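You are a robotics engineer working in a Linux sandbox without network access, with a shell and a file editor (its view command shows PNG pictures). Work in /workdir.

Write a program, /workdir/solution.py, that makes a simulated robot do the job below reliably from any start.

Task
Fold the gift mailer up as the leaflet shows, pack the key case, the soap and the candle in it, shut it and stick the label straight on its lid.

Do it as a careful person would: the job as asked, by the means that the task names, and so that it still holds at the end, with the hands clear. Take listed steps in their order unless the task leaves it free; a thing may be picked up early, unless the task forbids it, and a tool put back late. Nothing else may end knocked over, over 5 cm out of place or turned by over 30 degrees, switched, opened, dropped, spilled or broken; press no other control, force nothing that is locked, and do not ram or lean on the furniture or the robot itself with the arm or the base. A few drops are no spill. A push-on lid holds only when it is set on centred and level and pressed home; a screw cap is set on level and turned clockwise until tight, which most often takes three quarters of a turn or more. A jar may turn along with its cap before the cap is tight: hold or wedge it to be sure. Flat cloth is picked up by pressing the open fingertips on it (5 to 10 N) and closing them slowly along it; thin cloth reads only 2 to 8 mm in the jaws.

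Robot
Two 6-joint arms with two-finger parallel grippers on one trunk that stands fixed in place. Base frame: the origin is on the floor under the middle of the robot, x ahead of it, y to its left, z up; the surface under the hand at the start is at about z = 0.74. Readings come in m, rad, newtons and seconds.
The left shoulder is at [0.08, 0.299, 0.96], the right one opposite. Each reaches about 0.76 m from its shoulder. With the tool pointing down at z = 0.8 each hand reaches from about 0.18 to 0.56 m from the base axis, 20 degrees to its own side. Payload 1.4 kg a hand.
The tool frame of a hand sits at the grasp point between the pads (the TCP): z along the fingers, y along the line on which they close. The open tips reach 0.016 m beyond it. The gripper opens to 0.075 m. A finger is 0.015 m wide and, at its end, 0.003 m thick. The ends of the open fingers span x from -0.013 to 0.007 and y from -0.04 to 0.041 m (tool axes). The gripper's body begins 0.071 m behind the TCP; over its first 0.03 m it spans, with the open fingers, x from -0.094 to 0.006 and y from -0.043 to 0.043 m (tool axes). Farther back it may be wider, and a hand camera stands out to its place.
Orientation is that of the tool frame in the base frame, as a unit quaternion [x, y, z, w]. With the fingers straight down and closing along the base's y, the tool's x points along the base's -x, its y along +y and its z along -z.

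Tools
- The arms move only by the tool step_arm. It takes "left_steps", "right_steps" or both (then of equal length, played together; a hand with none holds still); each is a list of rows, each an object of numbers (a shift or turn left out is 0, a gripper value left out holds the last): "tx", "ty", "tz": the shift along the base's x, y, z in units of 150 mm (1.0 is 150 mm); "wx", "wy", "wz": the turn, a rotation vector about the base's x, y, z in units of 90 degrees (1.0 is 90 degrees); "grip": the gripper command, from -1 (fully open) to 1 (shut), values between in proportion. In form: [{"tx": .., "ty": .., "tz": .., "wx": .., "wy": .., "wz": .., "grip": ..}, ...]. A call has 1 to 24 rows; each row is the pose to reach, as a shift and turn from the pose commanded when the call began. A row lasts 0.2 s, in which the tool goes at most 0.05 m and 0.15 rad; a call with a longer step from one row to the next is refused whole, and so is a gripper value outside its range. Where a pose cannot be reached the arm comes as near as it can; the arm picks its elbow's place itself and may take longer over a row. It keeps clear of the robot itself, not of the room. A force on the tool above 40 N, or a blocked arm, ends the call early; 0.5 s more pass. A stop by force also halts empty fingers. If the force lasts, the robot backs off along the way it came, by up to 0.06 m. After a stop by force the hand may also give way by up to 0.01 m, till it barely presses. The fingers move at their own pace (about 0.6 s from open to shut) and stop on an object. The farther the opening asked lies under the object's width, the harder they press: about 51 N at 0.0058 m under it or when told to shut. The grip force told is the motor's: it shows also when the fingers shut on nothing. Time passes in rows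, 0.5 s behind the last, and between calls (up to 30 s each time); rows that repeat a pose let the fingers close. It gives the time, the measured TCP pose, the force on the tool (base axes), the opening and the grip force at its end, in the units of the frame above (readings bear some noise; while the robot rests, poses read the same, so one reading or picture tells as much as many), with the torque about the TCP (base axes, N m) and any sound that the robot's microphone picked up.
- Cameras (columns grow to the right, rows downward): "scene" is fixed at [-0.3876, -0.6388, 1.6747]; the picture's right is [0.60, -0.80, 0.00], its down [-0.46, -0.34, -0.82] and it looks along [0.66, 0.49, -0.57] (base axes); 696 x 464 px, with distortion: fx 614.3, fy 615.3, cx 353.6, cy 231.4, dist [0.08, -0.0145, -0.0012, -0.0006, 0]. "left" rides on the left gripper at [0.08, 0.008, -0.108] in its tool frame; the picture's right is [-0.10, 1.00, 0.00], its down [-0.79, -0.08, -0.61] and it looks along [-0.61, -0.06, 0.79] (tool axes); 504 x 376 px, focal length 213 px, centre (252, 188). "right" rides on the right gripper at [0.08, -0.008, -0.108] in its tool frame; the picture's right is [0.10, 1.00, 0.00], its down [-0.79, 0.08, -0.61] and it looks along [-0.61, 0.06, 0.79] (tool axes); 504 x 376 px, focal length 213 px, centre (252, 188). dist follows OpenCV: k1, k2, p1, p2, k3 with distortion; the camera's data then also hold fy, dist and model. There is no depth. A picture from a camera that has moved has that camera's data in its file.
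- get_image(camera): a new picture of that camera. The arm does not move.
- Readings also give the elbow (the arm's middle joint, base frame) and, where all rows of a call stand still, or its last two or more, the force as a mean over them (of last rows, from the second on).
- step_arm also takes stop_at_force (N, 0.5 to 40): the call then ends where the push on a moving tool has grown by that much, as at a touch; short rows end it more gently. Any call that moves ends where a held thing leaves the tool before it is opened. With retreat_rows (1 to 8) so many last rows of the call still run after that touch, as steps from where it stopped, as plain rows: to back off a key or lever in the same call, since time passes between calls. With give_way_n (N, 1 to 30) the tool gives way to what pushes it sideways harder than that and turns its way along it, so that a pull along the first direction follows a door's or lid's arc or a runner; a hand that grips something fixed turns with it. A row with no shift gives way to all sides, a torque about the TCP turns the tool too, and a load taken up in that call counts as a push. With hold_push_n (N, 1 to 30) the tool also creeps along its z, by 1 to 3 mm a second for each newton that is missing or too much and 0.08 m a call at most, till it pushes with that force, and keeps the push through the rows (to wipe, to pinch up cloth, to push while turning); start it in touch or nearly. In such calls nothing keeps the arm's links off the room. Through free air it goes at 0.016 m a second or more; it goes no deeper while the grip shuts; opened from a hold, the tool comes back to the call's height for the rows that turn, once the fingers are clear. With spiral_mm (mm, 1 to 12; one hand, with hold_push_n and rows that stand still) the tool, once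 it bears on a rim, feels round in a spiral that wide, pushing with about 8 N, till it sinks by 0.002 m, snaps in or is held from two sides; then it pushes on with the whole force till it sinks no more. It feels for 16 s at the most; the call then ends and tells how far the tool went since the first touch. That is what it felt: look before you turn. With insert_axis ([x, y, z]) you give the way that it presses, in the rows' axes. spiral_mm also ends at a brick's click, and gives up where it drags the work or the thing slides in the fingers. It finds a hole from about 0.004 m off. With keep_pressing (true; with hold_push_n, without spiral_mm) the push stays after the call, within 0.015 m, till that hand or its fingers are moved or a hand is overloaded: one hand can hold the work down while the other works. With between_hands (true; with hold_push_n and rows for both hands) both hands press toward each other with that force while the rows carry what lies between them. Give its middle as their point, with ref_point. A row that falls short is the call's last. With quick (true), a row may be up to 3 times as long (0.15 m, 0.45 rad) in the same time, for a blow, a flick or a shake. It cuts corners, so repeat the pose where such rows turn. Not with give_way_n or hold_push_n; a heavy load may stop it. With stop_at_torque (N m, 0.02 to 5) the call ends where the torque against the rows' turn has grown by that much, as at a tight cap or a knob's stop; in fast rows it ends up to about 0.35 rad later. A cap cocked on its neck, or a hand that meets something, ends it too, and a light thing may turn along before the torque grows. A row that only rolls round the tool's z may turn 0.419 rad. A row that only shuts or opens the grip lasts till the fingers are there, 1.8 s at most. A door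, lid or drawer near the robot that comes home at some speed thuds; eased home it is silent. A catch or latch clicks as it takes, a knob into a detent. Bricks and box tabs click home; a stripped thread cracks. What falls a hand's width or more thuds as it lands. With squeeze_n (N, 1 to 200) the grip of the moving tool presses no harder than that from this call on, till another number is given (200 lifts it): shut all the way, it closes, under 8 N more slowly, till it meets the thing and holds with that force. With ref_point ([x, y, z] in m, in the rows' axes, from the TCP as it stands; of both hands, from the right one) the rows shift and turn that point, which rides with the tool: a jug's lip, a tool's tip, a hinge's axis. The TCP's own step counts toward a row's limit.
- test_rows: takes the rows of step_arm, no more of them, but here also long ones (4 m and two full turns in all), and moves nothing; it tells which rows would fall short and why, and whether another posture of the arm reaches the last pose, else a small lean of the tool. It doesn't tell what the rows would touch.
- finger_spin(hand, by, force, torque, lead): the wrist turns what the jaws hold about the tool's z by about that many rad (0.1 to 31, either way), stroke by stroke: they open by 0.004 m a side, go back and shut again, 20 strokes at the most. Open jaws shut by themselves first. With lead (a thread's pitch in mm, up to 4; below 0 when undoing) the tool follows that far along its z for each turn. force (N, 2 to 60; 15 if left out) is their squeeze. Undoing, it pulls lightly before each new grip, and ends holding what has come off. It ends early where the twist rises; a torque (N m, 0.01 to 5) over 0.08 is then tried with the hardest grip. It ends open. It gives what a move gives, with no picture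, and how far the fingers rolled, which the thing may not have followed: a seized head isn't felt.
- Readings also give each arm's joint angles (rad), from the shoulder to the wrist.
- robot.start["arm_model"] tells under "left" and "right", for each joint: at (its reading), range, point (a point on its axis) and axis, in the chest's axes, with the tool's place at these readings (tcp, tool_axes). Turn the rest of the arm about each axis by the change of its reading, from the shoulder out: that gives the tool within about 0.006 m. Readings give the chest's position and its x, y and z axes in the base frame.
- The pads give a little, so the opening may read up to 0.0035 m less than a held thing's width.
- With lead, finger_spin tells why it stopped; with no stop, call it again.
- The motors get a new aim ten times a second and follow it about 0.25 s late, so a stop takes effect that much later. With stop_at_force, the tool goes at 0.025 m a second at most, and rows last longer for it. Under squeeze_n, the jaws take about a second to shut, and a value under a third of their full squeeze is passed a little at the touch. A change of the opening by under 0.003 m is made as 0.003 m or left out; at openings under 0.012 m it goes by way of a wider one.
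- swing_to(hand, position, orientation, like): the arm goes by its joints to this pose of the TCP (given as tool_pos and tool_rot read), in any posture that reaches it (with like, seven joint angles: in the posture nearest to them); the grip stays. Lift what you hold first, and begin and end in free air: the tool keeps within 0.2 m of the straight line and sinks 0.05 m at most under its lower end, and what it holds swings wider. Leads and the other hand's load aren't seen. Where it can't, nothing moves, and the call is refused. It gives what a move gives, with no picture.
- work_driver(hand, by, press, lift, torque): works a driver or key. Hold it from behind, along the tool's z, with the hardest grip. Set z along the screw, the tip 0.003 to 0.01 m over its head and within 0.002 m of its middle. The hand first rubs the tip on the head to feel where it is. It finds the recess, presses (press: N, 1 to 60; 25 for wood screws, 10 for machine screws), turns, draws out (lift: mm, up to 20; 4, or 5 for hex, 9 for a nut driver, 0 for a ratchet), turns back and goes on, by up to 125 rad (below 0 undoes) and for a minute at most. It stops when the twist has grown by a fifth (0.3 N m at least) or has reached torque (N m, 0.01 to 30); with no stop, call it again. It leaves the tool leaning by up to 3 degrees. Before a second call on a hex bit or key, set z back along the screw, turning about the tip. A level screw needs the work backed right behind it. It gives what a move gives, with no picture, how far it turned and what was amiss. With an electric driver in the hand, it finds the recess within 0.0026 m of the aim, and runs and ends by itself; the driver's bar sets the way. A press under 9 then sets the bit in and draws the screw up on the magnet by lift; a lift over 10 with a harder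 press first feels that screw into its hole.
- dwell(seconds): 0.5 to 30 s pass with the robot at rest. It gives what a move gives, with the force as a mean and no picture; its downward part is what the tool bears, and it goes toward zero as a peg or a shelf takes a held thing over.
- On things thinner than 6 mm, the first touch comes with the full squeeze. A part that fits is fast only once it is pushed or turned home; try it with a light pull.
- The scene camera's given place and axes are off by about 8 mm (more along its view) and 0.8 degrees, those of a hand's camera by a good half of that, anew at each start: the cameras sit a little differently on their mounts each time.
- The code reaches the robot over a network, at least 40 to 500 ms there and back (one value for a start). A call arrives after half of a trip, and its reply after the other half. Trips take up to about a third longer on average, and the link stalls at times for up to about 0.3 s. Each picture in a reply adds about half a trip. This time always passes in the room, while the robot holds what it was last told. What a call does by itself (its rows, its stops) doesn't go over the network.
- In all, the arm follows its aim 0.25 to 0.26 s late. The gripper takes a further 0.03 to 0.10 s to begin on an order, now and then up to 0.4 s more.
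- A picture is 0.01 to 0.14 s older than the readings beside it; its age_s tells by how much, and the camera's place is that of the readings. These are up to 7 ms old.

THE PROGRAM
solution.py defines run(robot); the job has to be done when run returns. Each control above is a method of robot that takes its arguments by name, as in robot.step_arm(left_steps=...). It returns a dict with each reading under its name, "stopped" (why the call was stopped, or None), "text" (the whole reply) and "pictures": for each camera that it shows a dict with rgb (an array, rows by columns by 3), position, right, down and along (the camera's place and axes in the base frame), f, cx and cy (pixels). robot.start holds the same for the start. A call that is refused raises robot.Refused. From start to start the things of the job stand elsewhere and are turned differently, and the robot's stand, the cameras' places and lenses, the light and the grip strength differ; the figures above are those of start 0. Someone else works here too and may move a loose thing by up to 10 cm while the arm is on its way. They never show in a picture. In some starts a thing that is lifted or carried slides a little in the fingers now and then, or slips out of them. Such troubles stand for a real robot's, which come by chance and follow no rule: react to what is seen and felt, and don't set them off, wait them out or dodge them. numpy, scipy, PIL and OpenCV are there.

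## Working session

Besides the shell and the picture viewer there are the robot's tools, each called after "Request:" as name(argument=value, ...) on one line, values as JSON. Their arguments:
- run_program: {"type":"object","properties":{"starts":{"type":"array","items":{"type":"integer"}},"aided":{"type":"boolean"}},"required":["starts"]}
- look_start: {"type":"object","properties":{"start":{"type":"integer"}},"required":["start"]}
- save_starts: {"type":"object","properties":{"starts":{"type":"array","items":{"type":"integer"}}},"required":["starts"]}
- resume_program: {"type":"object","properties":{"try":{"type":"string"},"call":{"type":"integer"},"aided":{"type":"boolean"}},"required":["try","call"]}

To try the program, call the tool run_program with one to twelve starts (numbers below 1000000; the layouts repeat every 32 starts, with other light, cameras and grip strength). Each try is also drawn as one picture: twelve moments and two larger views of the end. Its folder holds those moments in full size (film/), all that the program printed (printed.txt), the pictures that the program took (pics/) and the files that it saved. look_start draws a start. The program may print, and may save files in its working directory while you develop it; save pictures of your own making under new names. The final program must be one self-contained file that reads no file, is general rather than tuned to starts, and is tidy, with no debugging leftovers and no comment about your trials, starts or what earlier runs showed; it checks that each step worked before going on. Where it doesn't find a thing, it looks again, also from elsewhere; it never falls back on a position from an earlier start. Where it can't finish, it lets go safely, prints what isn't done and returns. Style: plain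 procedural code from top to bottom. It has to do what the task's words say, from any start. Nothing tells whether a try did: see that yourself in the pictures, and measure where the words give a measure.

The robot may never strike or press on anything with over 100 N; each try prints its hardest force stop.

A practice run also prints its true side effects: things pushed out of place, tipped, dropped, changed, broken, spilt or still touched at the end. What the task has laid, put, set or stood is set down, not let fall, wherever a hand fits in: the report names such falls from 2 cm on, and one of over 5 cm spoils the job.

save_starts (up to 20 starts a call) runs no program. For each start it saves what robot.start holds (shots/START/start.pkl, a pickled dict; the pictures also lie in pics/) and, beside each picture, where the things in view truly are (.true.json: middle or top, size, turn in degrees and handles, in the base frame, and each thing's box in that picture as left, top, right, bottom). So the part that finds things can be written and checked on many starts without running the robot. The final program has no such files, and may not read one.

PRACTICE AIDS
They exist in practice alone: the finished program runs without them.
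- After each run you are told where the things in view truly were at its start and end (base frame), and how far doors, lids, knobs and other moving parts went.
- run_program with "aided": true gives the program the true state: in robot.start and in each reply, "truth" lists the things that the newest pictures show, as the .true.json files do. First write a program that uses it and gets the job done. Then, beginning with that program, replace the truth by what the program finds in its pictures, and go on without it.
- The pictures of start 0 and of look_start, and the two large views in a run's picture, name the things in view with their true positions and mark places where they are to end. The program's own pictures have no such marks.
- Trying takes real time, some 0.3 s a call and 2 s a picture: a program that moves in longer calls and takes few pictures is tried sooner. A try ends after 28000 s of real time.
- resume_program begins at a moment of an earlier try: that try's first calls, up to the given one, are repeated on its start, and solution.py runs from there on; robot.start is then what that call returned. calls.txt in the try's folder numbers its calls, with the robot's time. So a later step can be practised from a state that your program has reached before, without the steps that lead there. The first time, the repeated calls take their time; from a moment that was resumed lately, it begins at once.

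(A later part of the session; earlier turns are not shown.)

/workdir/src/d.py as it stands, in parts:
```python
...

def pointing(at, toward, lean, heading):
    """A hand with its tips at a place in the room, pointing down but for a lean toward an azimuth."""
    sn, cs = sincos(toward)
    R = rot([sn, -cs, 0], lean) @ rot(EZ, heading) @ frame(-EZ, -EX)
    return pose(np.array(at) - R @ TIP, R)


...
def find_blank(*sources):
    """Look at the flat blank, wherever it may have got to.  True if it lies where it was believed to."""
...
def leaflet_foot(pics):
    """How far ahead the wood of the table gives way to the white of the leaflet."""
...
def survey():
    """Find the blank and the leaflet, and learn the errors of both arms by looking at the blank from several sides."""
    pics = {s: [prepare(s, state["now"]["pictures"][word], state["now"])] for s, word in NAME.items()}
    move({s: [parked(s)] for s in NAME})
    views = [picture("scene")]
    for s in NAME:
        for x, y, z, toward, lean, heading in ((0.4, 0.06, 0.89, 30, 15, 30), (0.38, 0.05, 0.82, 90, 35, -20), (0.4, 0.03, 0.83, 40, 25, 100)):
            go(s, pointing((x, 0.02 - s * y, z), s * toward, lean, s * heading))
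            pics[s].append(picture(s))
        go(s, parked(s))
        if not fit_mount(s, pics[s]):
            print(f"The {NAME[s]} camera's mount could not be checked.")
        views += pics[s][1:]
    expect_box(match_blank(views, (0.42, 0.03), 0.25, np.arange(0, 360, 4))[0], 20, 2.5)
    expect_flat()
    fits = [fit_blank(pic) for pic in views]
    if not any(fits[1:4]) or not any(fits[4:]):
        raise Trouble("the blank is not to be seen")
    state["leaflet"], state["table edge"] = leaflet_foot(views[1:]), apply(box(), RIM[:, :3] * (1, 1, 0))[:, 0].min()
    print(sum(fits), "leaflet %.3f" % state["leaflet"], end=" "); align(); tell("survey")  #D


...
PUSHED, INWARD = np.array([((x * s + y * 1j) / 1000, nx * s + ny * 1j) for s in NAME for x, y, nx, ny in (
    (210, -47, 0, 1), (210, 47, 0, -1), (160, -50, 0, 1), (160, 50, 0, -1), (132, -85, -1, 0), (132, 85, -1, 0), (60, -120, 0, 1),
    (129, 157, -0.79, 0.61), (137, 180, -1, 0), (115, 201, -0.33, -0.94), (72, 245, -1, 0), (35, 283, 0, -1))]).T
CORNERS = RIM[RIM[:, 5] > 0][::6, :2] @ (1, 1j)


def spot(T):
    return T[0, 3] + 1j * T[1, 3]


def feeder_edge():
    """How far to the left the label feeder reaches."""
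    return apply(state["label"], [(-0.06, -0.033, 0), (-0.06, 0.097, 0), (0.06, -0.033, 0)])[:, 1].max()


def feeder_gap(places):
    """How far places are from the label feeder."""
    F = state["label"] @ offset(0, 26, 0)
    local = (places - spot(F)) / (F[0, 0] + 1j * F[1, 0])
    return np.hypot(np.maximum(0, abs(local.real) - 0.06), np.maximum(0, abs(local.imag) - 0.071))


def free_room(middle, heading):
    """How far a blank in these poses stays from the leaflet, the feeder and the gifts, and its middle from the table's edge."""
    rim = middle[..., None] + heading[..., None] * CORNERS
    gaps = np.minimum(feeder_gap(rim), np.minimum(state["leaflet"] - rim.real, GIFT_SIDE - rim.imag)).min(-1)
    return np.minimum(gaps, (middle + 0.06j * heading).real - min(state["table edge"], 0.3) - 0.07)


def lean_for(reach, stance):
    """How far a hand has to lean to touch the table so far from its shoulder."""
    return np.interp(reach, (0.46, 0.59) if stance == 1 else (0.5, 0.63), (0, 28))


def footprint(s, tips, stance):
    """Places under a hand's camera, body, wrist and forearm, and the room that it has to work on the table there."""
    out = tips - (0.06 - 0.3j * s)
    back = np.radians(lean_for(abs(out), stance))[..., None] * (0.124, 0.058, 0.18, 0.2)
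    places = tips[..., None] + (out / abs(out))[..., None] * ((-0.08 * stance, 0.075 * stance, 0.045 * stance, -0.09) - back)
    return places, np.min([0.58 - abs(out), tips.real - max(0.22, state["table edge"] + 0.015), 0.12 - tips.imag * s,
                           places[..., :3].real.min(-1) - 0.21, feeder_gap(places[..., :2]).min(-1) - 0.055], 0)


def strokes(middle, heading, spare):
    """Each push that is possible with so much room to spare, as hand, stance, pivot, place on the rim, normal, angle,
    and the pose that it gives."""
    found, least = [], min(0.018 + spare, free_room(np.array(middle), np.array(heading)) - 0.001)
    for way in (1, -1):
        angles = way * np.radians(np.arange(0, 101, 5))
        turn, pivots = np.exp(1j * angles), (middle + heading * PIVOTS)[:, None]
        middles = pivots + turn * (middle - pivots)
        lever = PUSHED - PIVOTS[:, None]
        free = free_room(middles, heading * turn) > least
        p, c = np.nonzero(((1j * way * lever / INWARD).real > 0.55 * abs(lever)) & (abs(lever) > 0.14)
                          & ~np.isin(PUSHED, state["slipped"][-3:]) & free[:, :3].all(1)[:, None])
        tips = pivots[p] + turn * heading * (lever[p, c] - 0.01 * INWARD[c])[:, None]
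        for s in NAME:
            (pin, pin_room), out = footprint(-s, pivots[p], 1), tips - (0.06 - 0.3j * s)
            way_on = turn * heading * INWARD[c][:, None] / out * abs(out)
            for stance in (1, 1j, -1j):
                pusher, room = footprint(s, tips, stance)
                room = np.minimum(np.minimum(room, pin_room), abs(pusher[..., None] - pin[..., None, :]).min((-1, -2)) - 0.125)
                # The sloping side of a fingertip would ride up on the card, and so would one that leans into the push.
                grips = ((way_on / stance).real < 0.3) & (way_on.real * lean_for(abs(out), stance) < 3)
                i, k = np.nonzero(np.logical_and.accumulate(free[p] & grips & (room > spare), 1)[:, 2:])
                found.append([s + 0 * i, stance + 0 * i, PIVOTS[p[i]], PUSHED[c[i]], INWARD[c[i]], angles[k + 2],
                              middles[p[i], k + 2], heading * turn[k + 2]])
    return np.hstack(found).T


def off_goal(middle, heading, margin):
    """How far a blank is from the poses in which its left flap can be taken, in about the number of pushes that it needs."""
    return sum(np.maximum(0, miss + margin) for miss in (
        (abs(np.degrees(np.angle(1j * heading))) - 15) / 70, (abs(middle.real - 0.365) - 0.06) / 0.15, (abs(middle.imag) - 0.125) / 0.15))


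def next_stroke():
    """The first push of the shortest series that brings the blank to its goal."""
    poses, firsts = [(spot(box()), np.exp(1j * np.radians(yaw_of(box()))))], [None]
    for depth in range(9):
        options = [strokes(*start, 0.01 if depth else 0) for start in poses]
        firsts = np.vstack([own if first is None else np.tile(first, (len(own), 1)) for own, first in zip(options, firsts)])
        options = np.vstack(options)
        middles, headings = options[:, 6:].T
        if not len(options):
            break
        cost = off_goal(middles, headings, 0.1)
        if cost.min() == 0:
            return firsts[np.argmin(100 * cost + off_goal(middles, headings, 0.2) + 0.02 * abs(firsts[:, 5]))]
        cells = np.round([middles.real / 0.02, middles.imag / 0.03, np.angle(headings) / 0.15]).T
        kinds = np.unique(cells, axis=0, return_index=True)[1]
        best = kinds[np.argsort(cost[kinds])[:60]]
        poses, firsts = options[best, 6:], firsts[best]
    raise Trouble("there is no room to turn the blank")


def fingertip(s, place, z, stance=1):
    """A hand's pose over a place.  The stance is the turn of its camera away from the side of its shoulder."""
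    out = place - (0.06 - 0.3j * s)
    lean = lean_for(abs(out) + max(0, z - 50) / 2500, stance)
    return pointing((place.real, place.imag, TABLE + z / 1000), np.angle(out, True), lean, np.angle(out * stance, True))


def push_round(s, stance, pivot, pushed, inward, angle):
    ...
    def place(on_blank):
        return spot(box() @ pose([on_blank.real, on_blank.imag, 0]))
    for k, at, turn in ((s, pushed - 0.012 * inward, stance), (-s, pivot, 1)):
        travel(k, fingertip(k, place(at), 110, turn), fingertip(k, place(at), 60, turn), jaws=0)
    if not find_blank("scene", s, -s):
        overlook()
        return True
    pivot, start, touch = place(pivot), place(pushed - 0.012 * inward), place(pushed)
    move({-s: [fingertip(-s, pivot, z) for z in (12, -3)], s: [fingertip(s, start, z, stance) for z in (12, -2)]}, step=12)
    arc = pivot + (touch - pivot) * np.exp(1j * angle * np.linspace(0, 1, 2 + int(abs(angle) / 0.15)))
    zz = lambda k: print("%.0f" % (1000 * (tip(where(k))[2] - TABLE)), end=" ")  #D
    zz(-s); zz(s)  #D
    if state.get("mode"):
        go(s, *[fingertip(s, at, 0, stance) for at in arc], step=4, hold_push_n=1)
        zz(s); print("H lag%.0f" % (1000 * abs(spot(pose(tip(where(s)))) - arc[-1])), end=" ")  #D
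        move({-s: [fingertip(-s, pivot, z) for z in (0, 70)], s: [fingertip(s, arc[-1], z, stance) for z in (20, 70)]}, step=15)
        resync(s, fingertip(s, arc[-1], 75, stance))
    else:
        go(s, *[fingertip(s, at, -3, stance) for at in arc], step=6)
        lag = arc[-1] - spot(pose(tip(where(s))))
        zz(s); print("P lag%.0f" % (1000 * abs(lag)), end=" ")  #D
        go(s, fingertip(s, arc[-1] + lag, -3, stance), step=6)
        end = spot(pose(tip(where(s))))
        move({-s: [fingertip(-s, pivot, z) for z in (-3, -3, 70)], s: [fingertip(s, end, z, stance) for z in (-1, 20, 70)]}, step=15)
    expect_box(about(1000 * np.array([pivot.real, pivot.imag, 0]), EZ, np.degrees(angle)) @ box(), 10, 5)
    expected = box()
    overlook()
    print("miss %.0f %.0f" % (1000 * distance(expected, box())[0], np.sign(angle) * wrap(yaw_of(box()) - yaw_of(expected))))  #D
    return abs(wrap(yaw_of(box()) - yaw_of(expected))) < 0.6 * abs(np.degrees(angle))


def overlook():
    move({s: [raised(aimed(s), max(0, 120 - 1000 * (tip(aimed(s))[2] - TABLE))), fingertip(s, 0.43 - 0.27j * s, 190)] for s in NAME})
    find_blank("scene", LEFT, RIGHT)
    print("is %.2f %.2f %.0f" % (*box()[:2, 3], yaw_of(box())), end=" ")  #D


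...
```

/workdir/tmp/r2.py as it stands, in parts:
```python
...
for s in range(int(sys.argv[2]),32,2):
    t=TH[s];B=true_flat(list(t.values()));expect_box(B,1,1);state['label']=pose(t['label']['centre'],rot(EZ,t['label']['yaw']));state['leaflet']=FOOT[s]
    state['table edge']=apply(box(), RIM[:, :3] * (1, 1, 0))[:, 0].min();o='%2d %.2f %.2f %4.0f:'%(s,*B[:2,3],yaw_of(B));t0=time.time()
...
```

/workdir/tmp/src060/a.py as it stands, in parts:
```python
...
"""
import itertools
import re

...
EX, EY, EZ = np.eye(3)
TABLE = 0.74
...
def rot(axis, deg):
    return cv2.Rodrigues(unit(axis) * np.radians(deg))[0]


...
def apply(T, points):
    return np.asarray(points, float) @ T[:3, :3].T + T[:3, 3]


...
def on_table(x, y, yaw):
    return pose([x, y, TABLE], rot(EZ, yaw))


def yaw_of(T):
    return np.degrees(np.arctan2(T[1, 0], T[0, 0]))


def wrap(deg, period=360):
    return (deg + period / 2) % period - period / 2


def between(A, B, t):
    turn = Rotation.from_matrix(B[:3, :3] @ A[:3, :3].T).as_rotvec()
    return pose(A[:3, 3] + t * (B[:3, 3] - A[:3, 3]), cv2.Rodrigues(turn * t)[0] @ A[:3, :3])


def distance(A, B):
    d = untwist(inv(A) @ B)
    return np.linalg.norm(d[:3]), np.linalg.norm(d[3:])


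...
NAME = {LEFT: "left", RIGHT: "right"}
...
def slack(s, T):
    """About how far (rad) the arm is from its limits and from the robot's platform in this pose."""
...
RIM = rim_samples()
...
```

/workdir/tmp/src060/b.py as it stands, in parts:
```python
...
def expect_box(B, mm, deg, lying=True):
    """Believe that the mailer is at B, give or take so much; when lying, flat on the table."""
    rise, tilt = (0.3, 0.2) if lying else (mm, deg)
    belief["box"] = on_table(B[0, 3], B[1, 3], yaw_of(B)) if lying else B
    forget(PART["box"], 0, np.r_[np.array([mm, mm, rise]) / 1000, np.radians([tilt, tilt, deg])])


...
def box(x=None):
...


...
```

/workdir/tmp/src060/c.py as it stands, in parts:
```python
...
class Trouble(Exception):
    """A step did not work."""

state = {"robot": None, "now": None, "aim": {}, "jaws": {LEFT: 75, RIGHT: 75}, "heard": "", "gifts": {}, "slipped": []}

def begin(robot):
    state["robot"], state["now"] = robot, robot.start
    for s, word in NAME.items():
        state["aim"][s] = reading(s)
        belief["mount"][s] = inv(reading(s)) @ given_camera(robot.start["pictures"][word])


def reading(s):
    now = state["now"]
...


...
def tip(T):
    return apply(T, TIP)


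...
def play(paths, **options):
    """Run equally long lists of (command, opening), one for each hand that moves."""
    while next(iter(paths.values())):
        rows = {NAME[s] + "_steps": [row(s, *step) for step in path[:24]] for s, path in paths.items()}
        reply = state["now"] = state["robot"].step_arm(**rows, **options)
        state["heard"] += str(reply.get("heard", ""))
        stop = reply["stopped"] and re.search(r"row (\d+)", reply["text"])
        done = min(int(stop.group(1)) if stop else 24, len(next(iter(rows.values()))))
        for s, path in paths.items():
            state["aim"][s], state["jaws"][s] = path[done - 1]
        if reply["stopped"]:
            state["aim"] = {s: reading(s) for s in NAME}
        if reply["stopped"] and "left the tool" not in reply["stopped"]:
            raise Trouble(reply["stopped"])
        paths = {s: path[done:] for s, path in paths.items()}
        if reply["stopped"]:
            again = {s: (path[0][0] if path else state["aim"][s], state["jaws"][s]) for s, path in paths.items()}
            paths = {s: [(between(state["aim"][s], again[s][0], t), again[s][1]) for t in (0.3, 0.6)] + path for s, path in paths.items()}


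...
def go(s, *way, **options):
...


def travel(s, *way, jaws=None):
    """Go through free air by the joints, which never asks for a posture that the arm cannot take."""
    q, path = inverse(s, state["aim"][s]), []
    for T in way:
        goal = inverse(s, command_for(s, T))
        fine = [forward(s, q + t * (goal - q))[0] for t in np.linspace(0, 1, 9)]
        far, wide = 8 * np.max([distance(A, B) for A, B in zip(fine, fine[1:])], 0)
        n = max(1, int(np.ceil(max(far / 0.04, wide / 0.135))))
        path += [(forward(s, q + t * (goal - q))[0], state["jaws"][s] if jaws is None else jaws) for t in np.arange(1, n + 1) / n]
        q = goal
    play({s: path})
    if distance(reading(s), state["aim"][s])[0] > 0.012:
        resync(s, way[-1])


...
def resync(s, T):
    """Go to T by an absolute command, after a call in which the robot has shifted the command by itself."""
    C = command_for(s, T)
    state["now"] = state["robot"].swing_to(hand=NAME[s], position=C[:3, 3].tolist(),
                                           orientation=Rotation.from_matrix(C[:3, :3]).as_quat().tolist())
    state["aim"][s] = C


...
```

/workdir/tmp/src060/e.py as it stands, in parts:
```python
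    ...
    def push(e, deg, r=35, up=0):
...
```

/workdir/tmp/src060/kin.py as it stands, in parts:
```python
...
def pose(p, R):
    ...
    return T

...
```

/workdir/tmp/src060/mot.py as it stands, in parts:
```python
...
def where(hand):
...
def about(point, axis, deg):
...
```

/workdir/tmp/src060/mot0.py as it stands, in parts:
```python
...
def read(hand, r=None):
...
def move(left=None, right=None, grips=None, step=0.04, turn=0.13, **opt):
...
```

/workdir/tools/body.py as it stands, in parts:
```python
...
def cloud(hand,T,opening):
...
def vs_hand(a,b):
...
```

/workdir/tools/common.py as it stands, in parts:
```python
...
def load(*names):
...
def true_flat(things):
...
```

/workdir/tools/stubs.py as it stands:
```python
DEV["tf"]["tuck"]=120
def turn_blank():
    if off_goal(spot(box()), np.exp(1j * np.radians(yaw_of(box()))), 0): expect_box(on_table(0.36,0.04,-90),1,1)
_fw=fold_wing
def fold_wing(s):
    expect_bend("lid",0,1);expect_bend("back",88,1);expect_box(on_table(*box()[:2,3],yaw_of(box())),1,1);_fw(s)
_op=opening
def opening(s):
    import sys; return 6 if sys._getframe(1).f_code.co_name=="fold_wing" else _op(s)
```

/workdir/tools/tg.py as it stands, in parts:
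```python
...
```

```bash
cd /workdir; python3 - <<'E'
import pickle
for run,cs in (('061_start8',(90,)),('061_start12',(141,142))):
    L,M,n0=pickle.load(open(f'runs/{run}/log.pkl','rb'))
    for c in cs:
        t=L[c-1][1]['text'];i=t.find('out of reach');print(c,L[c-1][1]['stopped'],'|',t[max(0,i-60):i+420].replace('\n',' / '),list(L[c-1][1])[:30] if c==90 else '')
E
sed -n 1,80p tools/dry.py | cut -c1-200
```

```text
90 None | 3, -0.03] / right_elbow: [0.1661, -0.1038, 1.1288] / right hand out of reach, approached as far as the arm can: row 2 (row 2: the arm would meet the other arm; short by 0.011 m and 0.0 rad) / left joints allow a turn about the tool's z of: [0.0, -1.92] / right joints allow a turn about the tool's z of: [2.094, 0.0] / chest position: [0.0, 0.0, 0.96] / chest axes: [[1.0, 0.0, 0.0], [0.0, 1.0, 0.0], [0.0, 0.0, 1.0]] ['stopped', 'text', 'time', 'left_tool_pos', 'left_tool_rot', 'left_wrist_force', 'left_moment', 'left_opening', 'left_grip_force', 'left_joint angles', 'left_elbow', 'right_tool_pos', 'right_tool_rot', 'right_wrist_force', 'right_moment', 'right_opening', 'right_grip_force', 'right_joint angles', 'right_elbow', 'right hand out of reach, approached as far as the arm can', "left joints allow a turn about the tool's z of", "right joints allow a turn about the tool's z of", 'chest position', 'chest axes', 'truth', 'pictures']
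141 None | 8, -0.166] / right_elbow: [0.208, -0.0601, 0.9921] / right hand out of reach, approached as far as the arm can: row 4 (row 4: the arm can't take that pose from this posture; short by 0.024 m and 0.052 rad) / right joints allow a turn about the tool's z of: [2.269, -1.92] / chest position: [-0.0003, -0.0001, 0.96] / chest axes: [[1.0, 0.0, 0.0002], [0.0, 1.0, 0.0001], [-0.0002, -0.0001, 1.0]] 
142 stopped (left hand): the arm was blocked (arm near the other arm); the commanded pose is now the measured one | time: 239.2 / left_tool_pos: [0.587, 0.0597, 0.8305] / left_tool_rot: [-0.551, 0.819, -0.136, 0.083] / left_wrist_force: [7.9, -3.0, 0.4] / left_moment: [0.01, 0.07, -0.02] / left_opening: 0.0 / left_grip_force: 43.0 / left_joint angles: [0.344, 1.08, 0.0, 0.836, 0.908, 1.543, 1.532] / left_elbow: [0.2981, 0.215, 1.0842] / right_tool_pos: [0.3639, 0.1222, 0.7817] / right_tool_rot: [-0.508, 0.858, 0.054, 0.058] / right_wrist_force: [-3.9, 
"""dry.py [layouts...]: run solution.py's probe on a kinematic stand-in, and report reach and clearance."""
import os; os.environ.update(OMP_NUM_THREADS="1",OPENBLAS_NUM_THREADS="1")
import sys; sys.path.insert(0,'/workdir/tools')
import body, common, numpy as np, inspect, io, contextlib, pickle, os, collections
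from scipy.spatial.transform import Rotation as Rot
BOX=float(os.environ.get('BOX',0));FING=os.environ.get('FING');SRC=open('/workdir/solution.py').read();src=SRC.split('\n')
TH=pickle.load(open('/workdir/tmp/TH.pkl','rb'))
FOOT=[.64,.68,.76,.73,.68,.735,.66,.73,.70,.72,.73,.80,.78,.78,.78,.645,.735,.80,.735,.71,.755,.66,.715,.70,.78,.645,.765,.76,.765,.765,.665,.785]
REP=collections.defaultdict(list)
def one(N):
    g={};exec(compile(SRC,'solution.py','exec'),g);S=g['state'];t=TH[N];A,inv=g['apply'],g['inv']
    LAB=g['raised'](g['on_table'](*t['label']['centre'][:2],t['label']['yaw']),75);F=inv(LAB@g['offset'](0,26,-37.5))
    def say(kind,val,note=''): REP[(line(),kind)].append((val,N,note))
    def now():
        r={'stopped':None,'text':'','truth':[],'time':0}
        for s,T in S['aim'].items():
            h=g['NAME'][s];r.update({h+'_tool_pos':T[:3,3],h+'_tool_rot':Rot.from_matrix(T[:3,:3]).as_quat(),h+'_opening':max(S['jaws'][s]/1000,0.002),h+'_wrist_force':np.zeros(3)})
        return r
    def line():
        f=sys._getframe()
        while f.f_code.co_filename!='solution.py' or f.f_code.co_name in('play','move','go','travel','set_jaws','settle','feel_down','steer','look','expect_held','expect_standing'): f=f.f_back
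        return f.f_lineno
    def room(tag,P):
        d=1000*np.linalg.norm(np.maximum(0,abs(A(F,P))-(0.06,0.059,0.0375)),axis=1).min()
        if d<20 and 'label' not in src[line()-1] and not S.get('at label'): say(tag+' feeder',d)
        k=abs(P[:,1]-0.03)<0.25
        if k.any():
            d=1000*(FOOT[N]+0.35*(P[k,2]-0.74)-P[k,0]).min()
            if d<15: say(tag+' leaflet',d)
    def play(paths,**o):
        S['heard']+='click'
        for s,p in paths.items():
            sl=[body.slack(s,T) for T,_ in p];k=int(np.argmin(sl))
            if sl[k]<0.06: say(f'{s} slack',sl[k],body.reach(s,p[k][0]))
            for a,b in zip([S['aim'][s]]+[k[0] for k in p],[k[0] for k in p]):
                d,a=g['distance'](a,b)
                if d>0.05 or a>0.15: say('LONG ROW',-max(d/0.05,a/0.15));break
        n=len(next(iter(paths.values())));best=(999,);body.belief.update(g['belief'])
        for i in sorted({*range(0,n,3),n-1}):
            T={s:paths[s][i] if s in paths else (S['aim'][s],S['jaws'][s]) for s in(-1,1)}
            C={s:body.cloud(s,g['true_tool'](s,g['inverse'](s,T[s][0])),round(T[s][1]/1000,2)) for s in T}
            if np.linalg.norm(T[-1][0][:3,3]-T[1][0][:3,3])<0.4: best=min(best,body.vs_hand(*C.values()))
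            for s in paths:
                room(str(s),np.vstack(list(C[s].values())))
                if BOX:
                    for k,v in body.vs_box(C[s],g['bends'](),BOX).items():
                        if k[:3]!='tip' and (k[:2] not in('f+','f-') or FING): say(f'{s}{k}',v)
        if best[0]<25: say('hands',*best)
        for s,p in paths.items(): S['aim'][s],S['jaws'][s]=p[-1]
        S['now']=now()
    def look(*a):
        T=np.array(list(g['panel_poses'](g['bends']()).values()))[g['RIM_PANEL']]
        room('card',A(g['box'](),np.einsum('nij,nj->ni',T[:,:3,:2],g['RIM'][:,:2])+T[:,:3,3]));return True
    class R:
        start=None;Refused=None
        def dwell(s,**k): return now()
        def swing_to(s,**k): return now()
    g.update(play=play,Spy=lambda r:r)
    def see_gift(pic,name,c,span,floor=0):
        G=S['gifts'].get(name);return G if G is not None else g['on_table'](*t[name]['centre'][:2],t[name]['yaw'])
    g['see_gift']=see_gift;g['see_label']=lambda pic,L,span,*a,**k:LAB if span>100 else L if span>8 else None
    for n in 'lt gt picture save tell ang brief align'.split(): g[n]=lambda *a,**k:{'score':1}
    for n in 'holds_gift card_in fit_box fit_blank'.split(): g[n]=lambda *a,**k:True
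    g['find_box']=g['look']=g['find_blank']=look
    r0=g['restore'];tl=g['take_label']
    def restore(robot):
        r0(robot);S['now']=now();S.setdefault('leaflet',FOOT[N])
    def begin(robot):
        S['robot']=robot;S['aim']={s:g['parked'](s) for s in(-1,1)};S['now']=now()
    def survey():
        g['expect_box'](common.true_flat(list(t.values())),1,1);S['leaflet']=FOOT[N];S['table edge']=A(g['box'](),g['RIM'][:,:3]*(1,1,0))[:,0].min()
    def take_label():
        S['at label']=1;r=tl();S['at label']=0;return r
    g.update(restore=restore,begin=begin,survey=survey,take_label=take_label)
    g["true_state"]=lambda:(None,{})
    exec(open('/workdir/tools/stubs.py').read(),g)
    try:
        with contextlib.redirect_stdout(io.StringIO()): g['run'].inner(R())
    except Exception as e:
        import traceback;REP[([f.lineno for f in traceback.extract_tb(e.__traceback__) if f.filename=='solution.py' and f.name not in('play','move','go','travel','command_for','<listcomp>')][-1],'EXC'
```

```bash
cd /workdir; python3 - <<'E'
s=open('src/d.py').read()
s=s.replace('''    back = np.radians(lean_for(abs(out), stance))[..., None] * (0.124, 0.058, 0.18, 0.2)
    places = tips[..., None] + (out / abs(out))[..., None] * ((-0.08 * stance, 0.075 * stance, 0.045 * stance, -0.09) - back)
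''','''    back = np.radians(lean_for(abs(out), stance))[..., None] * (0.124, 0.058, 0.18, 0.2, 0.1, 0)
    places = tips[..., None] + (out / abs(out))[..., None] * ((-0.08 * stance, 0.075 * stance, 0.045 * stance, -0.08, -0.19, -0.3) - back)
''').replace("Places under a hand's camera, body, wrist and forearm,","Places under a hand's camera, body, wrist and arm,")
s=s.replace(".min((-1, -2)) - 0.125)",".min((-1, -2)) - 0.135)")
s=s.replace('''                # The sloping side of a fingertip would ride up on the card, and so would one that leans into the push.
                grips = ((way_on / stance).real < 0.3) & (way_on.real * lean_for(abs(out), stance) < 3)
''','''                # The sloping side of a fingertip would ride up on the card, and pushing away from the shoulder would jam it.
                grips = ((way_on / stance).real < 0.3) & (way_on.real < 0.3)
''')
a=s.index('    arc = pivot + (touch');b=s.index('    expect_box(about(1000 * np.array([pivot')
s=s[:a]+'''    arc = pivot + (touch - pivot) * np.exp(1j * (angle + 0.03 * np.sign(angle)) * np.linspace(0, 1, 2 + int(abs(angle) / 0.15)))
    try:
        go(s, *[fingertip(s, at, 0, stance) for at in arc], step=4, hold_push_n=1)
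    except Trouble:
        print("A fingertip jammed on the table.")
    end = spot(pose(tip(where(s))))
    print("z%.0f lag%.0f" % (1000 * (tip(where(s))[2] - TABLE), 1000 * abs(end - arc[-1])), end=" ")  #D
    move({-s: [fingertip(-s, pivot, z) for z in (-3, 70)], s: [fingertip(s, end, z, stance) for z in (20, 70)]}, step=15)
    resync(s, fingertip(s, end, 75, stance))
'''+s[b:]
s=s.replace("s: [fingertip(s, start, z, stance) for z in (12, -2)]","s: [fingertip(s, start, z, stance) for z in (12, -1)]")
open('src/d.py','w').write(s)
E
(python3 tmp/r2.py 1 0 > tmp/o1 &  python3 tmp/r2.py 1 1 > tmp/o2; wait); cat tmp/o1 tmp/o2 | grep -v ': 0s'
```

```text
 2 0.47 -0.01 -172: L35 L45 1s
 4 0.38 0.09  -72: R-20 0s
 6 0.35 0.10 -125: L15 L20 1s
 8 0.48 0.20   95: STUCK 7s
10 0.36 -0.03  -71: R-20 0s
12 0.52 0.06   56: R-30 L-20 L-15 R-65 R-25 10s
14 0.40 -0.05 -108: L20 0s
16 0.46 -0.10   30: R-20 L-15 R-55 R-35 6s
18 0.46 -0.09  -44: R-45 0s
20 0.40 -0.00 -112: L20 0s
24 0.47 -0.06  -67: L20 R-40 0s
26 0.46 -0.05  -14: R-25 R-50 1s
28 0.44 0.14 -144: L50 0s
30 0.32 0.02 -120: L10 L25 1s
 1 0.48 0.04  119: L45 L15 L55 L25 L15 14s
11 0.46 0.03 -104: L20 0s
13 0.39 -0.00  -65: R-25 0s
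15 0.36 0.11 -122: L30 0s
17 0.47 0.06 -139: L10 L40 1s
19 0.36 0.07 -133: L45 0s
23 0.38 0.06 -115: L25 0s
25 0.39 0.06 -148: L35 L25 1s
27 0.41 -0.04 -107: L15 0s
29 0.50 -0.00   41: L10 R-20 R-10 L-20 R-70 R-25 14s
31 0.45 0.07  -78: R-15 0s
```

```bash
cd /workdir; python3 - <<'E'
import pickle,numpy as np,sys,re
sys.path.insert(0,'/workdir/tools')
from common import *
g=load('a.py','b.py','c.py','d.py');globals().update({k:v for k,v in g.items() if not k.startswith('__')})
for n in (1,29,12,8,16,7):
    t=open(f'runs/061_start{n}/printed.txt').read();t=re.sub(r'SHORT.*\n','',t);P=None
    for l in t.split('\n'):
        m=re.match(r'([LR]) (-?\d+) (-?\d+),(-?\d+) (-?\d+): (.*)',l)
        if m:
            s=-1 if m[1]=='L' else 1;p=(int(m[3])+1j*int(m[4]))/1000;c=np.argmin(abs(PUSHED-p));o=P[0]+P[1]*p-(0.06-0.3j*s);w=np.angle(P[1]*INWARD[c]/o,True)
            if abs(w)<80: print(n,m[1],m[2],m[5],'r=%.2f way=%.0f'%(abs(o),w),m[6][:50])
        k=re.search(r'is (\S+) (\S+) (\S+)',l)
        if k: P=(float(k[1])+1j*float(k[2]),np.exp(1j*np.radians(float(k[3]))))
E
```

```text
1 R -90 35 r=0.34 way=19 2 0 0 P lag24 is 0.33 0.09 -96 miss 17 -5Traceback (most recent call last):
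  File "<stdin>", line 13, in <module>
ValueError: could not convert string to float: 'no'
```

```bash
cd /workdir; python3 - <<'E'
import pickle,numpy as np,sys,re
sys.path.insert(0,'/workdir/tools')
from common import *
g=load('a.py','b.py','c.py','d.py');globals().update({k:v for k,v in g.items() if not k.startswith('__')})
for n in (1,29,12,8,16,7):
    t=open(f'runs/061_start{n}/printed.txt').read();t=re.sub(r'SHORT.*\n','',t);P=None
    for l in t.split('\n'):
        m=re.match(r'([LR]) (-?\d+) (-?\d+),(-?\d+) (-?\d+): (.*)',l)
        if m:
            s=-1 if m[1]=='L' else 1;p=(int(m[3])+1j*int(m[4]))/1000;c=np.argmin(abs(PUSHED-p));o=P[0]+P[1]*p-(0.06-0.3j*s);w=np.angle(P[1]*INWARD[c]/o,True)
            if abs(w)<80: print(n,m[1],m[2],m[5],'r=%.2f way=%.0f'%(abs(o),w),m[6][:50])
        k=re.search(r'is (0\S+) (\S+) (\S+)',l)
        if k: P=(float(k[1])+1j*float(k[2]),np.exp(1j*np.radians(float(k[3]))))
E
```

```text
1 R -90 35 r=0.34 way=19 2 0 0 P lag24 is 0.33 0.09 -96 miss 17 -5
29 R -90 -20 r=0.35 way=78 3 -0 1 H lag4 is 0.45 0.06 4 miss 4 0
29 L 90 -20 r=0.30 way=4 3 -1 -1 P lag21 is 0.46 0.06 -16 miss 11 1
29 L 90 -40 r=0.35 way=-48 2 -1 -3 P lag63 STOP 164 stopped in row 5 (left ha
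12 L 0 -25 r=0.37 way=-73 4 0 0 P lag14 is 0.47 -0.01 -3 miss 7 -3
12 R -90 -40 r=0.39 way=60 3 0 1 H lag5 is 0.45 0.07 -42 miss 8 -1
12 L 90 -30 r=0.49 way=-78 -2 -1 -1 P lag26 is 0.35 0.03 -121 miss 8 2
8 L 90 -65 r=0.21 way=-14 3 0 1 H lag12 is 0.54 0.07 35 miss 6 -5
8 R -90 -10 r=0.40 way=56 3 -0 0 H lag4 is 0.46 0.08 2 miss 1 -0
8 L 90 -30 r=0.36 way=-22 1 -0 -1 P lag11 is 0.37 0.07 -87 miss 7 -1
8 L 90 -40 r=0.24 way=-30 1 -0 -0 H lag7 is 0.33 0.04 -77 miss 9 -3
16 L -90 -30 r=0.30 way=77 3 -1 STOP 76 stopped in row 16 (left hand): FAILED
7 L 0 -30 r=0.42 way=-74 2 1 2 H lag10 is 0.35 0.07 -107 miss 8 -4
7 R -90 25 r=0.40 way=40 2 -1 -1 P lag21 is 0.39 0.09 -87 miss 11 -4
7 L 90 -50 r=0.36 way=-57 1 0 -2 P lag50 STOP 164 stopped in row 7 (left han
```

```bash
cd /workdir; python3 tools/tg.py 061_start16 70 76 "gift mailer tuck flap"; python3 tools/pics.py 061_start16 2 1 - c72 c73
```

```text
70 step [336. 121. 741.] None [264.  76. 801.] 0 [0. 0. 1.]
71 step [336. 121. 741.] None [264.  76. 801.] 0 [-0.  1.  0.]
72 get_ [336. 121. 741.] None
73 get_ [336. 121. 741.] None
74 get_ [336. 121. 741.] None
75 step [336. 121. 742.] None [262.  76. 739.] 0 [-1.  1.  7.]
76 step [338. 121. 741.] None [266.  83. 741.] 0 [-1.  0.  3.]
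19 pictures
```

View /workdir/tmp/m.png

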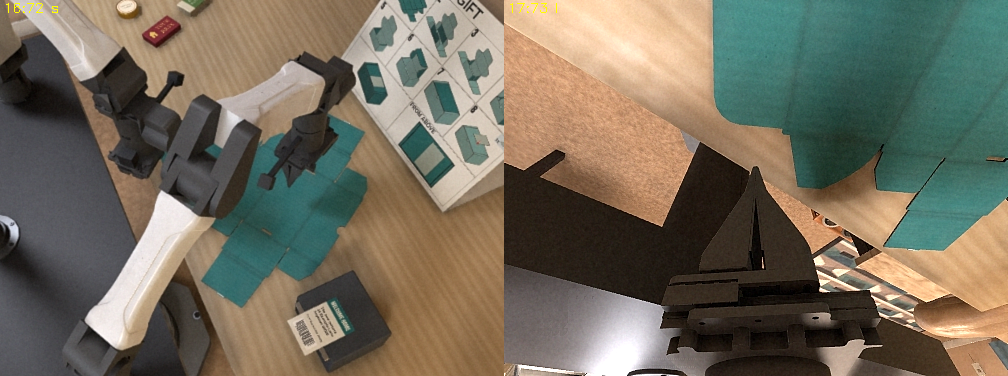

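```bash
cd /workdir; python3 - <<'E'
s=open('src/d.py').read()
s=s.replace('''    state["leaflet"], state["table edge"] = leaflet_foot(views[1:]), apply(box(), RIM[:, :3] * (1, 1, 0))[:, 0].min()
''','''    state["leaflet"] = leaflet_foot(views[1:])
''')
s=s.replace('min(state["table edge"], 0.3) - 0.07)','(state["leaflet"] - TABLE_DEPTH) - 0.07)').replace('max(0.22, state["table edge"] + 0.015)','max(0.22, state["leaflet"] - TABLE_DEPTH + 0.02)')
s=s.replace('''CORNERS = RIM[RIM[:, 5] > 0][::6, :2] @ (1, 1j)
''','''CORNERS = RIM[RIM[:, 5] > 0][::6, :2] @ (1, 1j)
TABLE_DEPTH = 0.5
''')
open('src/d.py','w').write(s)
E
cat > tmp/t.py <<'E'
import sys,time; sys.path.insert(0,'/workdir/tools')
from common import *
g=load('a.py','b.py','c.py','d.py','e.py','f.py','g.py','h.py');globals().update({k:v for k,v in g.items() if not k.startswith('__')})
TH=pickle.load(open('tmp/TH.pkl','rb'))
for s,f in ((8,.716),(12,.79)):
    t=TH[s];B=true_flat(list(t.values()));expect_box(B,1,1);state['label']=pose(t['label']['centre'],rot(EZ,t['label']['yaw']));state['leaflet']=f
    P=[(spot(B),np.exp(1j*np.radians(yaw_of(B))))];print(free_room(*map(np.array,P[0])))
    for d in range(7):
        o=np.vstack([strokes(*p,0.01*(d>0)) for p in P]);m,h=o[:,6:].T;c=off_goal(m,h,0.1);a=np.angle(h,True)%360
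        if not len(o): break
        k=c.argmin();print(s,d,len(o),'best %.2f %.2f %.0f'%(m[k].real,m[k].imag,a[k]),'range',np.round([m.real.min(),m.real.max(),m.imag.min(),m.imag.max()],2),np.unique(np.round(a/15)*15))
        kinds=np.unique(np.round([m.real/0.02,m.imag/0.03,np.angle(h)/0.15]).T,axis=0,return_index=True)[1];P=o[kinds[np.argsort(c[kinds])[:60]],6:]
E
python3 tmp/t.py
```

```text
-0.04655451769541419
8 0 135 best 0.36 0.08 175 range [0.31 0.51 0.05 0.2 ] [ 75.  90. 105. 120. 135. 150. 165. 180.]
8 1 1772 best 0.31 0.11 185 range [0.3  0.57 0.04 0.21] [ 30.  45.  60.  75.  90. 105. 120. 135. 150. 165. 180.]
8 2 1871 best 0.31 0.11 185 range [ 0.31  0.53 -0.01  0.21] [ 15.  30.  45.  60.  75.  90. 120. 135. 150. 165. 180.]
8 3 2311 best 0.31 0.11 190 range [ 0.31  0.45 -0.01  0.21] [  0.  15.  30.  45.  60.  75. 120. 135. 150. 165. 180. 195.]
8 4 2589 best 0.31 0.04 335 range [ 0.28  0.44 -0.04  0.21] [  0.  15.  30.  45.  60.  75. 120. 135. 150. 165. 180. 195. 315. 330. 345. 360.]
8 5 2822 best 0.31 0.11 320 range [ 0.27  0.43 -0.07  0.21] [  0.  15.  30.  45.  60. 120. 135. 150. 165. 180. 195. 300. 315. 330. 345. 360.]
8 6 1966 best 0.29 0.12 300 range [ 0.27  0.39 -0.07  0.14] [  0.  15.  30.  45.  60. 180. 195. 300. 315. 330. 345. 360.]
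0.10598667365119241
12 0 178 best 0.44 0.00 21 range [0.43 0.56 0.   0.13] [15. 30. 45. 60. 75. 90.]
12 1 6069 best 0.42 0.01 11 range [ 0.41  0.58 -0.04  0.15] [  0.  15.  30.  45.  60.  75.  90. 105. 120. 135. 150.]
12 2 3082 best 0.43 -0.00 1 range [ 0.4   0.57 -0.08  0.14] [  0.  15.  30.  45.  60.  75.  90. 105. 120. 135. 150. 165. 345. 360.]
12 3 2990 best 0.37 0.06 291 range [ 0.35  0.5  -0.1   0.15] [  0.  15.  30.  45.  60.  75. 105. 120. 135. 150. 165. 180. 285. 300. 315. 330. 345. 360.]
12 4 2506 best 0.35 0.05 276 range [ 0.33  0.48 -0.12  0.15] [  0.  15.  30.  45.  60. 135. 150. 165. 180. 255. 270. 285. 300. 315. 330. 345. 360.]
12 5 2586 best 0.33 0.01 266 range [ 0.33  0.41 -0.08  0.16] [  0. 225. 240. 255. 270. 285. 300. 315. 330. 345. 360.]
12 6 3634 best 0.33 0.01 276 range [ 0.33  0.41 -0.06  0.19] [210. 225. 240. 255. 270. 285. 300. 315.]
```

```bash
cd /workdir; python3 - <<'E'
s=open('src/d.py').read()
a=s.index('def next_stroke(');b=s.index('def fingertip(')
s=s[:a]+'''def next_stroke():
    """The first push of a short series that brings the blank to its goal."""
    queue, seen = [(0, 0, 0, spot(box()), np.exp(1j * np.radians(yaw_of(box()))), None)], set()
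    while queue and len(seen) < 5000:
        _, _, count, middle, heading, first = heapq.heappop(queue)
        options = strokes(middle, heading, 0.01 if count else 0)
        middles, headings = options[:, 6:].T
        left = off_goal(middles, headings, 0.1)
        if (left == 0).any():
            return first if count else options[np.argmin(100 * left + off_goal(middles, headings, 0.2) + 0.02 * abs(options[:, 5]))]
        for i in np.argsort(left):
            cell = round(middles[i].real / 0.02), round(middles[i].imag / 0.04), round(np.angle(headings[i]) / 0.17)
            if cell not in seen:
                seen.add(cell)
                heapq.heappush(queue, (count + 1.6 * left[i], len(seen), count + 1, middles[i], headings[i], first if count else options[i]))
    raise Trouble("there is no room to turn the blank")


'''+s[b:]
s=s.replace('''    lean = lean_for(abs(out) + max(0, z - 50) / 2500, stance)
    return pointing((place.real, place.imag, TABLE + z / 1000), np.angle(out, True), lean, np.angle(out * stance, True))
''','''    lean = unit_of(out) * (lean_for(abs(out) + max(0, z - 50) / 2500, stance) + 14j * stance.imag + trail)
    return pointing((place.real, place.imag, TABLE + z / 1000), np.angle(lean, True), abs(lean), np.angle(out * stance, True))
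''').replace("unit_of(out)","out / abs(out)").replace(" + trail)",")")
open('src/d.py','w').write(s)
s=open('src/a.py').read().replace("import itertools\n","import heapq\n");open('src/a.py','w').write(s)
E
grep -n itertools src/[a-h].py; sed -i "s/;state\['leaflet'\]=FOOT\[s\]/;state['leaflet']=FOOT[s]+0.015/" tmp/r2.py
(python3 tmp/r2.py 1 0 > tmp/o1 &  python3 tmp/r2.py 1 1 > tmp/o2; wait); cat tmp/o1 tmp/o2 | grep -v ': 0s' | grep -v ': ...\?.\? 0s'
```

```text
 2 0.47 -0.01 -172: L65 L20 0s
 8 0.48 0.20   95: L-20 R-35 L-20 L-35 R-35 R-30 L-25 11s
12 0.52 0.06   56: R-30 R-15 L-25 R-60 R-20 1s
16 0.46 -0.10   30: R-20 L-20 R-70 R-15 0s
24 0.47 -0.06  -67: L20 R-40 0s
30 0.32 0.02 -120: L10 L25 0s
 1 0.48 0.04  119: L40 L10 R10 R10 L70 L20 12s
17 0.47 0.06 -139: L35 L15 0s
25 0.39 0.06 -148: L35 L25 0s
29 0.50 -0.00   41: L10 R-25 L-25 R-70 R-25 2s
```

```bash
cd /workdir; python3 - <<'E'
s=open('src/d.py').read()
a=s.index('def lean_for(');b=s.index('def strokes(')
s=s[:a]+'''def finger_lean(s, tips, stance, way, z=0):
    """The direction from a shoulder to its fingertips, and the lean (degrees) with which they reach there and trail along a way.

    The stance is the turn of the hand's camera away from the side of its shoulder.
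    """
    out = tips - (0.06 - 0.3j * s)
    reach, out = abs(out) + max(0, z - 50) / 2500 - 0.035 * abs(stance.imag), out / abs(out)
    return out, out * (np.interp(reach, (0.45, 0.59), (0, 29)) + 14j * stance.imag) - 6 * way


def footprint(s, tips, stance, way):
    """Places under a hand's camera, body, wrist and arm, and the room that it has to work on the table there."""
    out, lean = (v[..., None] for v in finger_lean(s, tips, stance, way))
    places = (tips[..., None] + out * (-0.08 * stance, 0.075 * stance, 0.045 * stance, -0.08, -0.19, -0.3)
              - lean * np.radians((0.124, 0.058, 0.18, 0.2, 0.1, 0)))
    return places, np.min([0.58 - abs(tips - (0.06 - 0.3j * s)), tips.real - (state["leaflet"] - TABLE_DEPTH + 0.02), 0.12 - tips.imag * s,
                           places[..., :3].real.min(-1) - 0.205, feeder_gap(places[..., :2]).min(-1) - 0.055], 0)


'''+s[b:]
a=s.index('        for s in NAME:\n            (pin, pin_room)');b=s.index('                i, k = np.nonzero(np.logical_and')
s=s[:a]+'''        ways = turn * heading * INWARD[c][:, None]
        for s in NAME:
            (pin, pin_room), out = footprint(-s, pivots[p], 1, 0), finger_lean(s, tips, 1, 0)[0]
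            for stance in (1, 1j, -1j):
                pusher, room = footprint(s, tips, stance, ways)
                room = np.minimum(np.minimum(room, pin_room), abs(pusher[..., None] - pin[..., None, :]).min((-1, -2)) - 0.135)
                # The sloping side of a fingertip would ride up on the card, and pushing away from the shoulder would jam it.
                grips = ((ways / out / stance).real < 0.3) & ((ways / out).real < 0.4)
'''+s[b:]
s=s.replace('''    for way in (1, -1):
        angles = way * np''','''    for sense in (1, -1):
        angles = sense * np''').replace("(1j * way * lever / INWARD)","(1j * sense * lever / INWARD)")
a=s.index('def fingertip(');b=s.index('def overlook(')
s=s[:a]+'''def fingertip(s, place, z, stance=1, way=0):
    out, lean = finger_lean(s, place, stance, way, z)
    return pointing((place.real, place.imag, TABLE + z / 1000), np.angle(lean, True), abs(lean), np.angle(out * stance, True))


def push_round(s, stance, pivot, pushed, inward, angle):
    """Make one push.  False if the blank did not follow it."""
    def pin(z):
        return fingertip(-s, spot(box()) + heading(box()) * pivot, z)

    def pusher(z, share=0, gap=0):
        turn = np.exp(1j * share * (angle + 0.03 * np.sign(angle)))
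        place = spot(box()) + heading(box()) * (pivot + turn * (pushed - gap * inward - pivot))
        return fingertip(s, place, z, stance, heading(box()) * turn * inward)
    travel(s, pusher(110, 0, 0.012), pusher(60, 0, 0.012), jaws=0)
    travel(-s, pin(110), pin(60), jaws=0)
    if not find_blank("scene", s, -s):
        overlook()
        return True
    move({-s: [pin(12), pin(-3)], s: [pusher(12, 0, 0.012), pusher(0, 0, 0.012)]}, step=12)
    try:
        go(s, *[pusher(0, share) for share in np.linspace(0, 1, 2 + int(abs(angle) / 0.15))], step=4, hold_push_n=1)
    except Trouble:
        print("A fingertip jammed on the table.")
    lag = pose(tip(where(s)) - tip(pusher(0, 1)))
    print("z%.0f lag%.0f" % (1000 * lag[2, 3], 1000 * abs(spot(lag))), end=" ")  #D
    move({-s: [pin(-3), pin(70)], s: [lag @ pusher(20, 1), lag @ pusher(70, 1)]}, step=15)
    resync(s, lag @ pusher(75, 1))
    expected = about(1000 * tip(pin(0)), EZ, np.degrees(angle)) @ box()
    expect_box(expected, 10, 5)
    overlook()
    print("miss %.0f %.0f" % (1000 * distance(expected, box())[0], np.sign(angle) * wrap(yaw_of(box()) - yaw_of(expected))))  #D
    return abs(wrap(yaw_of(box()) - yaw_of(expected))) < 0.6 * abs(np.degrees(angle))


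'''+s[b:]
s=s.replace('''def feeder_edge():''','''def heading(T):
    return np.exp(1j * np.radians(yaw_of(T)))


def feeder_edge():''').replace("np.exp(1j * np.radians(yaw_of(box())))","heading(box())").replace("(F[0, 0] + 1j * F[1, 0])","heading(F)")
import re
a=s.index('def free_room(');b=s.index('def fingertip(')
t=s[a:b];t=re.sub(r'\bheading\b(?!\()','facing',t).replace('headings','facings');s=s[:a]+t+s[b:]
s=s.replace("def pointing(at, toward, lean, heading)","def pointing(at, toward, lean, spin)").replace("rot(EZ, heading) @ frame","rot(EZ, spin) @ frame").replace("toward, lean, heading in","toward, lean, spin in").replace("lean, s * heading)","lean, s * spin)")
open('src/d.py','w').write(s)
s=open('src/c.py').read()
s=s.replace('''        if reply["stopped"]:
            state["aim"] = {s: reading(s) for s in NAME}
''','''        for s, word in NAME.items():
            if reply["stopped"] or word + " hand out of reach" in reply["text"]:
                state["aim"][s], state["adrift"][s] = reading(s), not reply["stopped"]
''')
s=s.replace('''        if reply["stopped"]:
            again = {s: (path[0][0] if path else state["aim"][s], state["jaws"][s]) for s, path in paths.items()}
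            paths = {s: [(between(state["aim"][s], again[s][0], t), again[s][1]) for t in (0.3, 0.6)] + path for s, path in paths.items()}
''','''        if reply["stopped"]:
            again = {s: (path[0][0] if path else state["aim"][s], state["jaws"][s]) for s, path in paths.items()}
            paths = {s: [(between(state["aim"][s], again[s][0], t), again[s][1]) for t in (0.3, 0.6)] + path for s, path in paths.items()}
''')
s=s.replace('''"heard": "", "gifts": {}, "slipped": []}''','''"adrift": {},
         "heard": "", "gifts": {}, "slipped": []}''')
s=s.replace('''    if distance(reading(s), state["aim"][s])[0] > 0.012:
''','''    if state["adrift"].get(s) or distance(reading(s), state["aim"][s])[0] > 0.012:
''').replace('''    state["aim"][s] = C
''','''    state["aim"][s], state["adrift"][s] = C, False
''')
open('src/c.py','w').write(s)
E
cat > tmp/r2.py <<'E'
import sys,time; sys.path.insert(0,'/workdir/tools')
from common import *
import body
g=load('a.py','b.py','c.py','d.py','e.py','f.py','g.py','h.py');globals().update({k:v for k,v in g.items() if not k.startswith('__')})
TH=pickle.load(open('tmp/TH.pkl','rb'));rng=np.random.default_rng(int(sys.argv[3]));noise=float(sys.argv[1])
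FOOT=[.64,.68,.76,.73,.68,.735,.66,.73,.70,.72,.73,.80,.78,.78,.78,.645,.735,.80,.735,.71,.755,.66,.715,.70,.78,.645,.765,.76,.765,.765,.665,.785]
for n in range(int(sys.argv[2]),32,2):
    t=TH[n];B=true_flat(list(t.values()));expect_box(B,1,1);state['label']=pose(t['label']['centre'],rot(EZ,t['label']['yaw']));state['leaflet']=FOOT[n]+0.015*rng.normal()
    o='%2d %.2f %.2f %4.0f:'%(n,*B[:2,3],yaw_of(B));t0=time.time()
    for k in range(14):
        if off_goal(spot(box()), heading(box()), 0) == 0: break
        try: r=next_stroke()
        except Trouble as e: o+=' STUCK';break
        s,st,pv,pu,iw,an=r[:6];s=int(s.real);h=heading(box());sl=9;gap=999
        for z in (0,70,110):
          for sh in (0,1.05):
            tu=np.exp(1j*sh*an.real);A=fingertip(s,spot(box())+h*(pv+tu*(pu-0.012*iw-pv)),z,st,h*tu*iw);P=fingertip(-s,spot(box())+h*pv,z)
            sl=min(sl,slack(s,A),slack(-s,P));gap=min(gap,body.vs_hand(body.cloud(s,A,0),body.cloud(-s,P,0))[0])
        e=noise*rng.normal(size=3)
        expect_box(on_table(r[6].real+0.005*e[0],r[6].imag+0.005*e[1],np.degrees(np.angle(r[7]))+2*e[2]-noise*np.sign(r[5].real)),1,1);o+=' %s%.0f'%('LR'[int(r[0].real>0)],np.degrees(r[5].real))+"'"*(st!=1)+('(s%.2f)'%sl)*(sl<0.05)+('(g%.0f)'%gap)*(gap<40)
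    print(o,'%.0fs'%(time.time()-t0))
E
(python3 tmp/r2.py 1 0 1 > tmp/o1 &  python3 tmp/r2.py 1 1 1 > tmp/o2; wait); cat tmp/o1 tmp/o2 | grep -v ': 0s' | grep -v ': ...\?.\? 0s'
```

```text
Traceback (most recent call last):
  File "/workdir/tmp/r2.py", line 20, in <module>
    expect_box(on_table(r[6].real+0.005*e[0],r[6].imag+0.005*e[1],np.degrees(np.angle(r[7]))+2*e[2]-noise*np.sign(r[5].real)),1,1);o+=' %s%.0f'%('LR'[int(r[0].real>0)],np.degrees(r[5].real))+"'"*(st!=1)+('(s%.2f)'%sl)*(sl<0.05)+('(g%.0f)'%gap)*(gap<40)
                                                                                                                                                                                               ~~~^^~~~~~~
TypeError: can't multiply sequence by non-int of type 'numpy.bool'
Traceback (most recent call last):
  File "/workdir/tmp/r2.py", line 20, in <module>
    expect_box(on_table(r[6].real+0.005*e[0],r[6].imag+0.005*e[1],np.degrees(np.angle(r[7]))+2*e[2]-noise*np.sign(r[5].real)),1,1);o+=' %s%.0f'%('LR'[int(r[0].real>0)],np.degrees(r[5].real))+"'"*(st!=1)+('(s%.2f)'%sl)*(sl<0.05)+('(g%.0f)'%gap)*(gap<40)
                                                                                                                                                                                               ~~~^^~~~~~~
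TypeError: can't multiply sequence by non-int of type 'numpy.bool'
```

```bash
cd /workdir; sed -i 's/\*(st!=1)/*int(st!=1)/;s/\*(sl<0.05)/*int(sl<0.05)/;s/\*(gap<40)/*int(gap<40)/' tmp/r2.py; export OMP_NUM_THREADS=1
for k in 1 2; do (python3 tmp/r2.py 1 0 $k > tmp/o1 &  python3 tmp/r2.py 1 1 $k > tmp/o2; wait); cat tmp/o1 tmp/o2 | grep -v ': 0s' | grep -v ': ...\?.\? 0s'; done
```

```text
 2 0.47 -0.01 -172: L65 L15 0s
 4 0.38 0.09  -72: R-20(g38) 0s
 8 0.48 0.20   95: L-15 L-25'(g34) L50 L60(g34) R15 L85 25s
12 0.52 0.06   56: L15 L70 R-15 L30 L25' L25 L45(g37) L25(g39) 15s
16 0.46 -0.10   30: L-35' R-70 R-15 1s
24 0.47 -0.06  -67: L20 R-40 0s
26 0.46 -0.05  -14: R-65(g39) 0s
30 0.32 0.02 -120: L25 R10' 0s
 1 0.48 0.04  119: L45(g34) L20' R10' L70 L15 8s
25 0.39 0.06 -148: L35' L20 0s
29 0.50 -0.00   41: R10 L35 L30 L-20' L55 L40 L70(g38) L25 20s
 4 0.38 0.09  -72: R-20(g38) 0s
 8 0.48 0.20   95: L25 L-30' L55 R10 L25' R15'(g29) L70(g39) 39s
12 0.52 0.06   56: L10 L100(g29) L15 L60 L40 9s
16 0.46 -0.10   30: L-35' R-70 1s
24 0.47 -0.06  -67: L20 R-40 0s
26 0.46 -0.05  -14: R-65(g39) 0s
30 0.32 0.02 -120: L25 R15' 0s
 1 0.48 0.04  119: L45(g34) L10' R25' L70(g39) 8s
25 0.39 0.06 -148: STUCK 16s
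29 0.50 -0.00   41: R10 L30 L25 L-15' L70 L35 L-20' L70(g39) L20 28s
```

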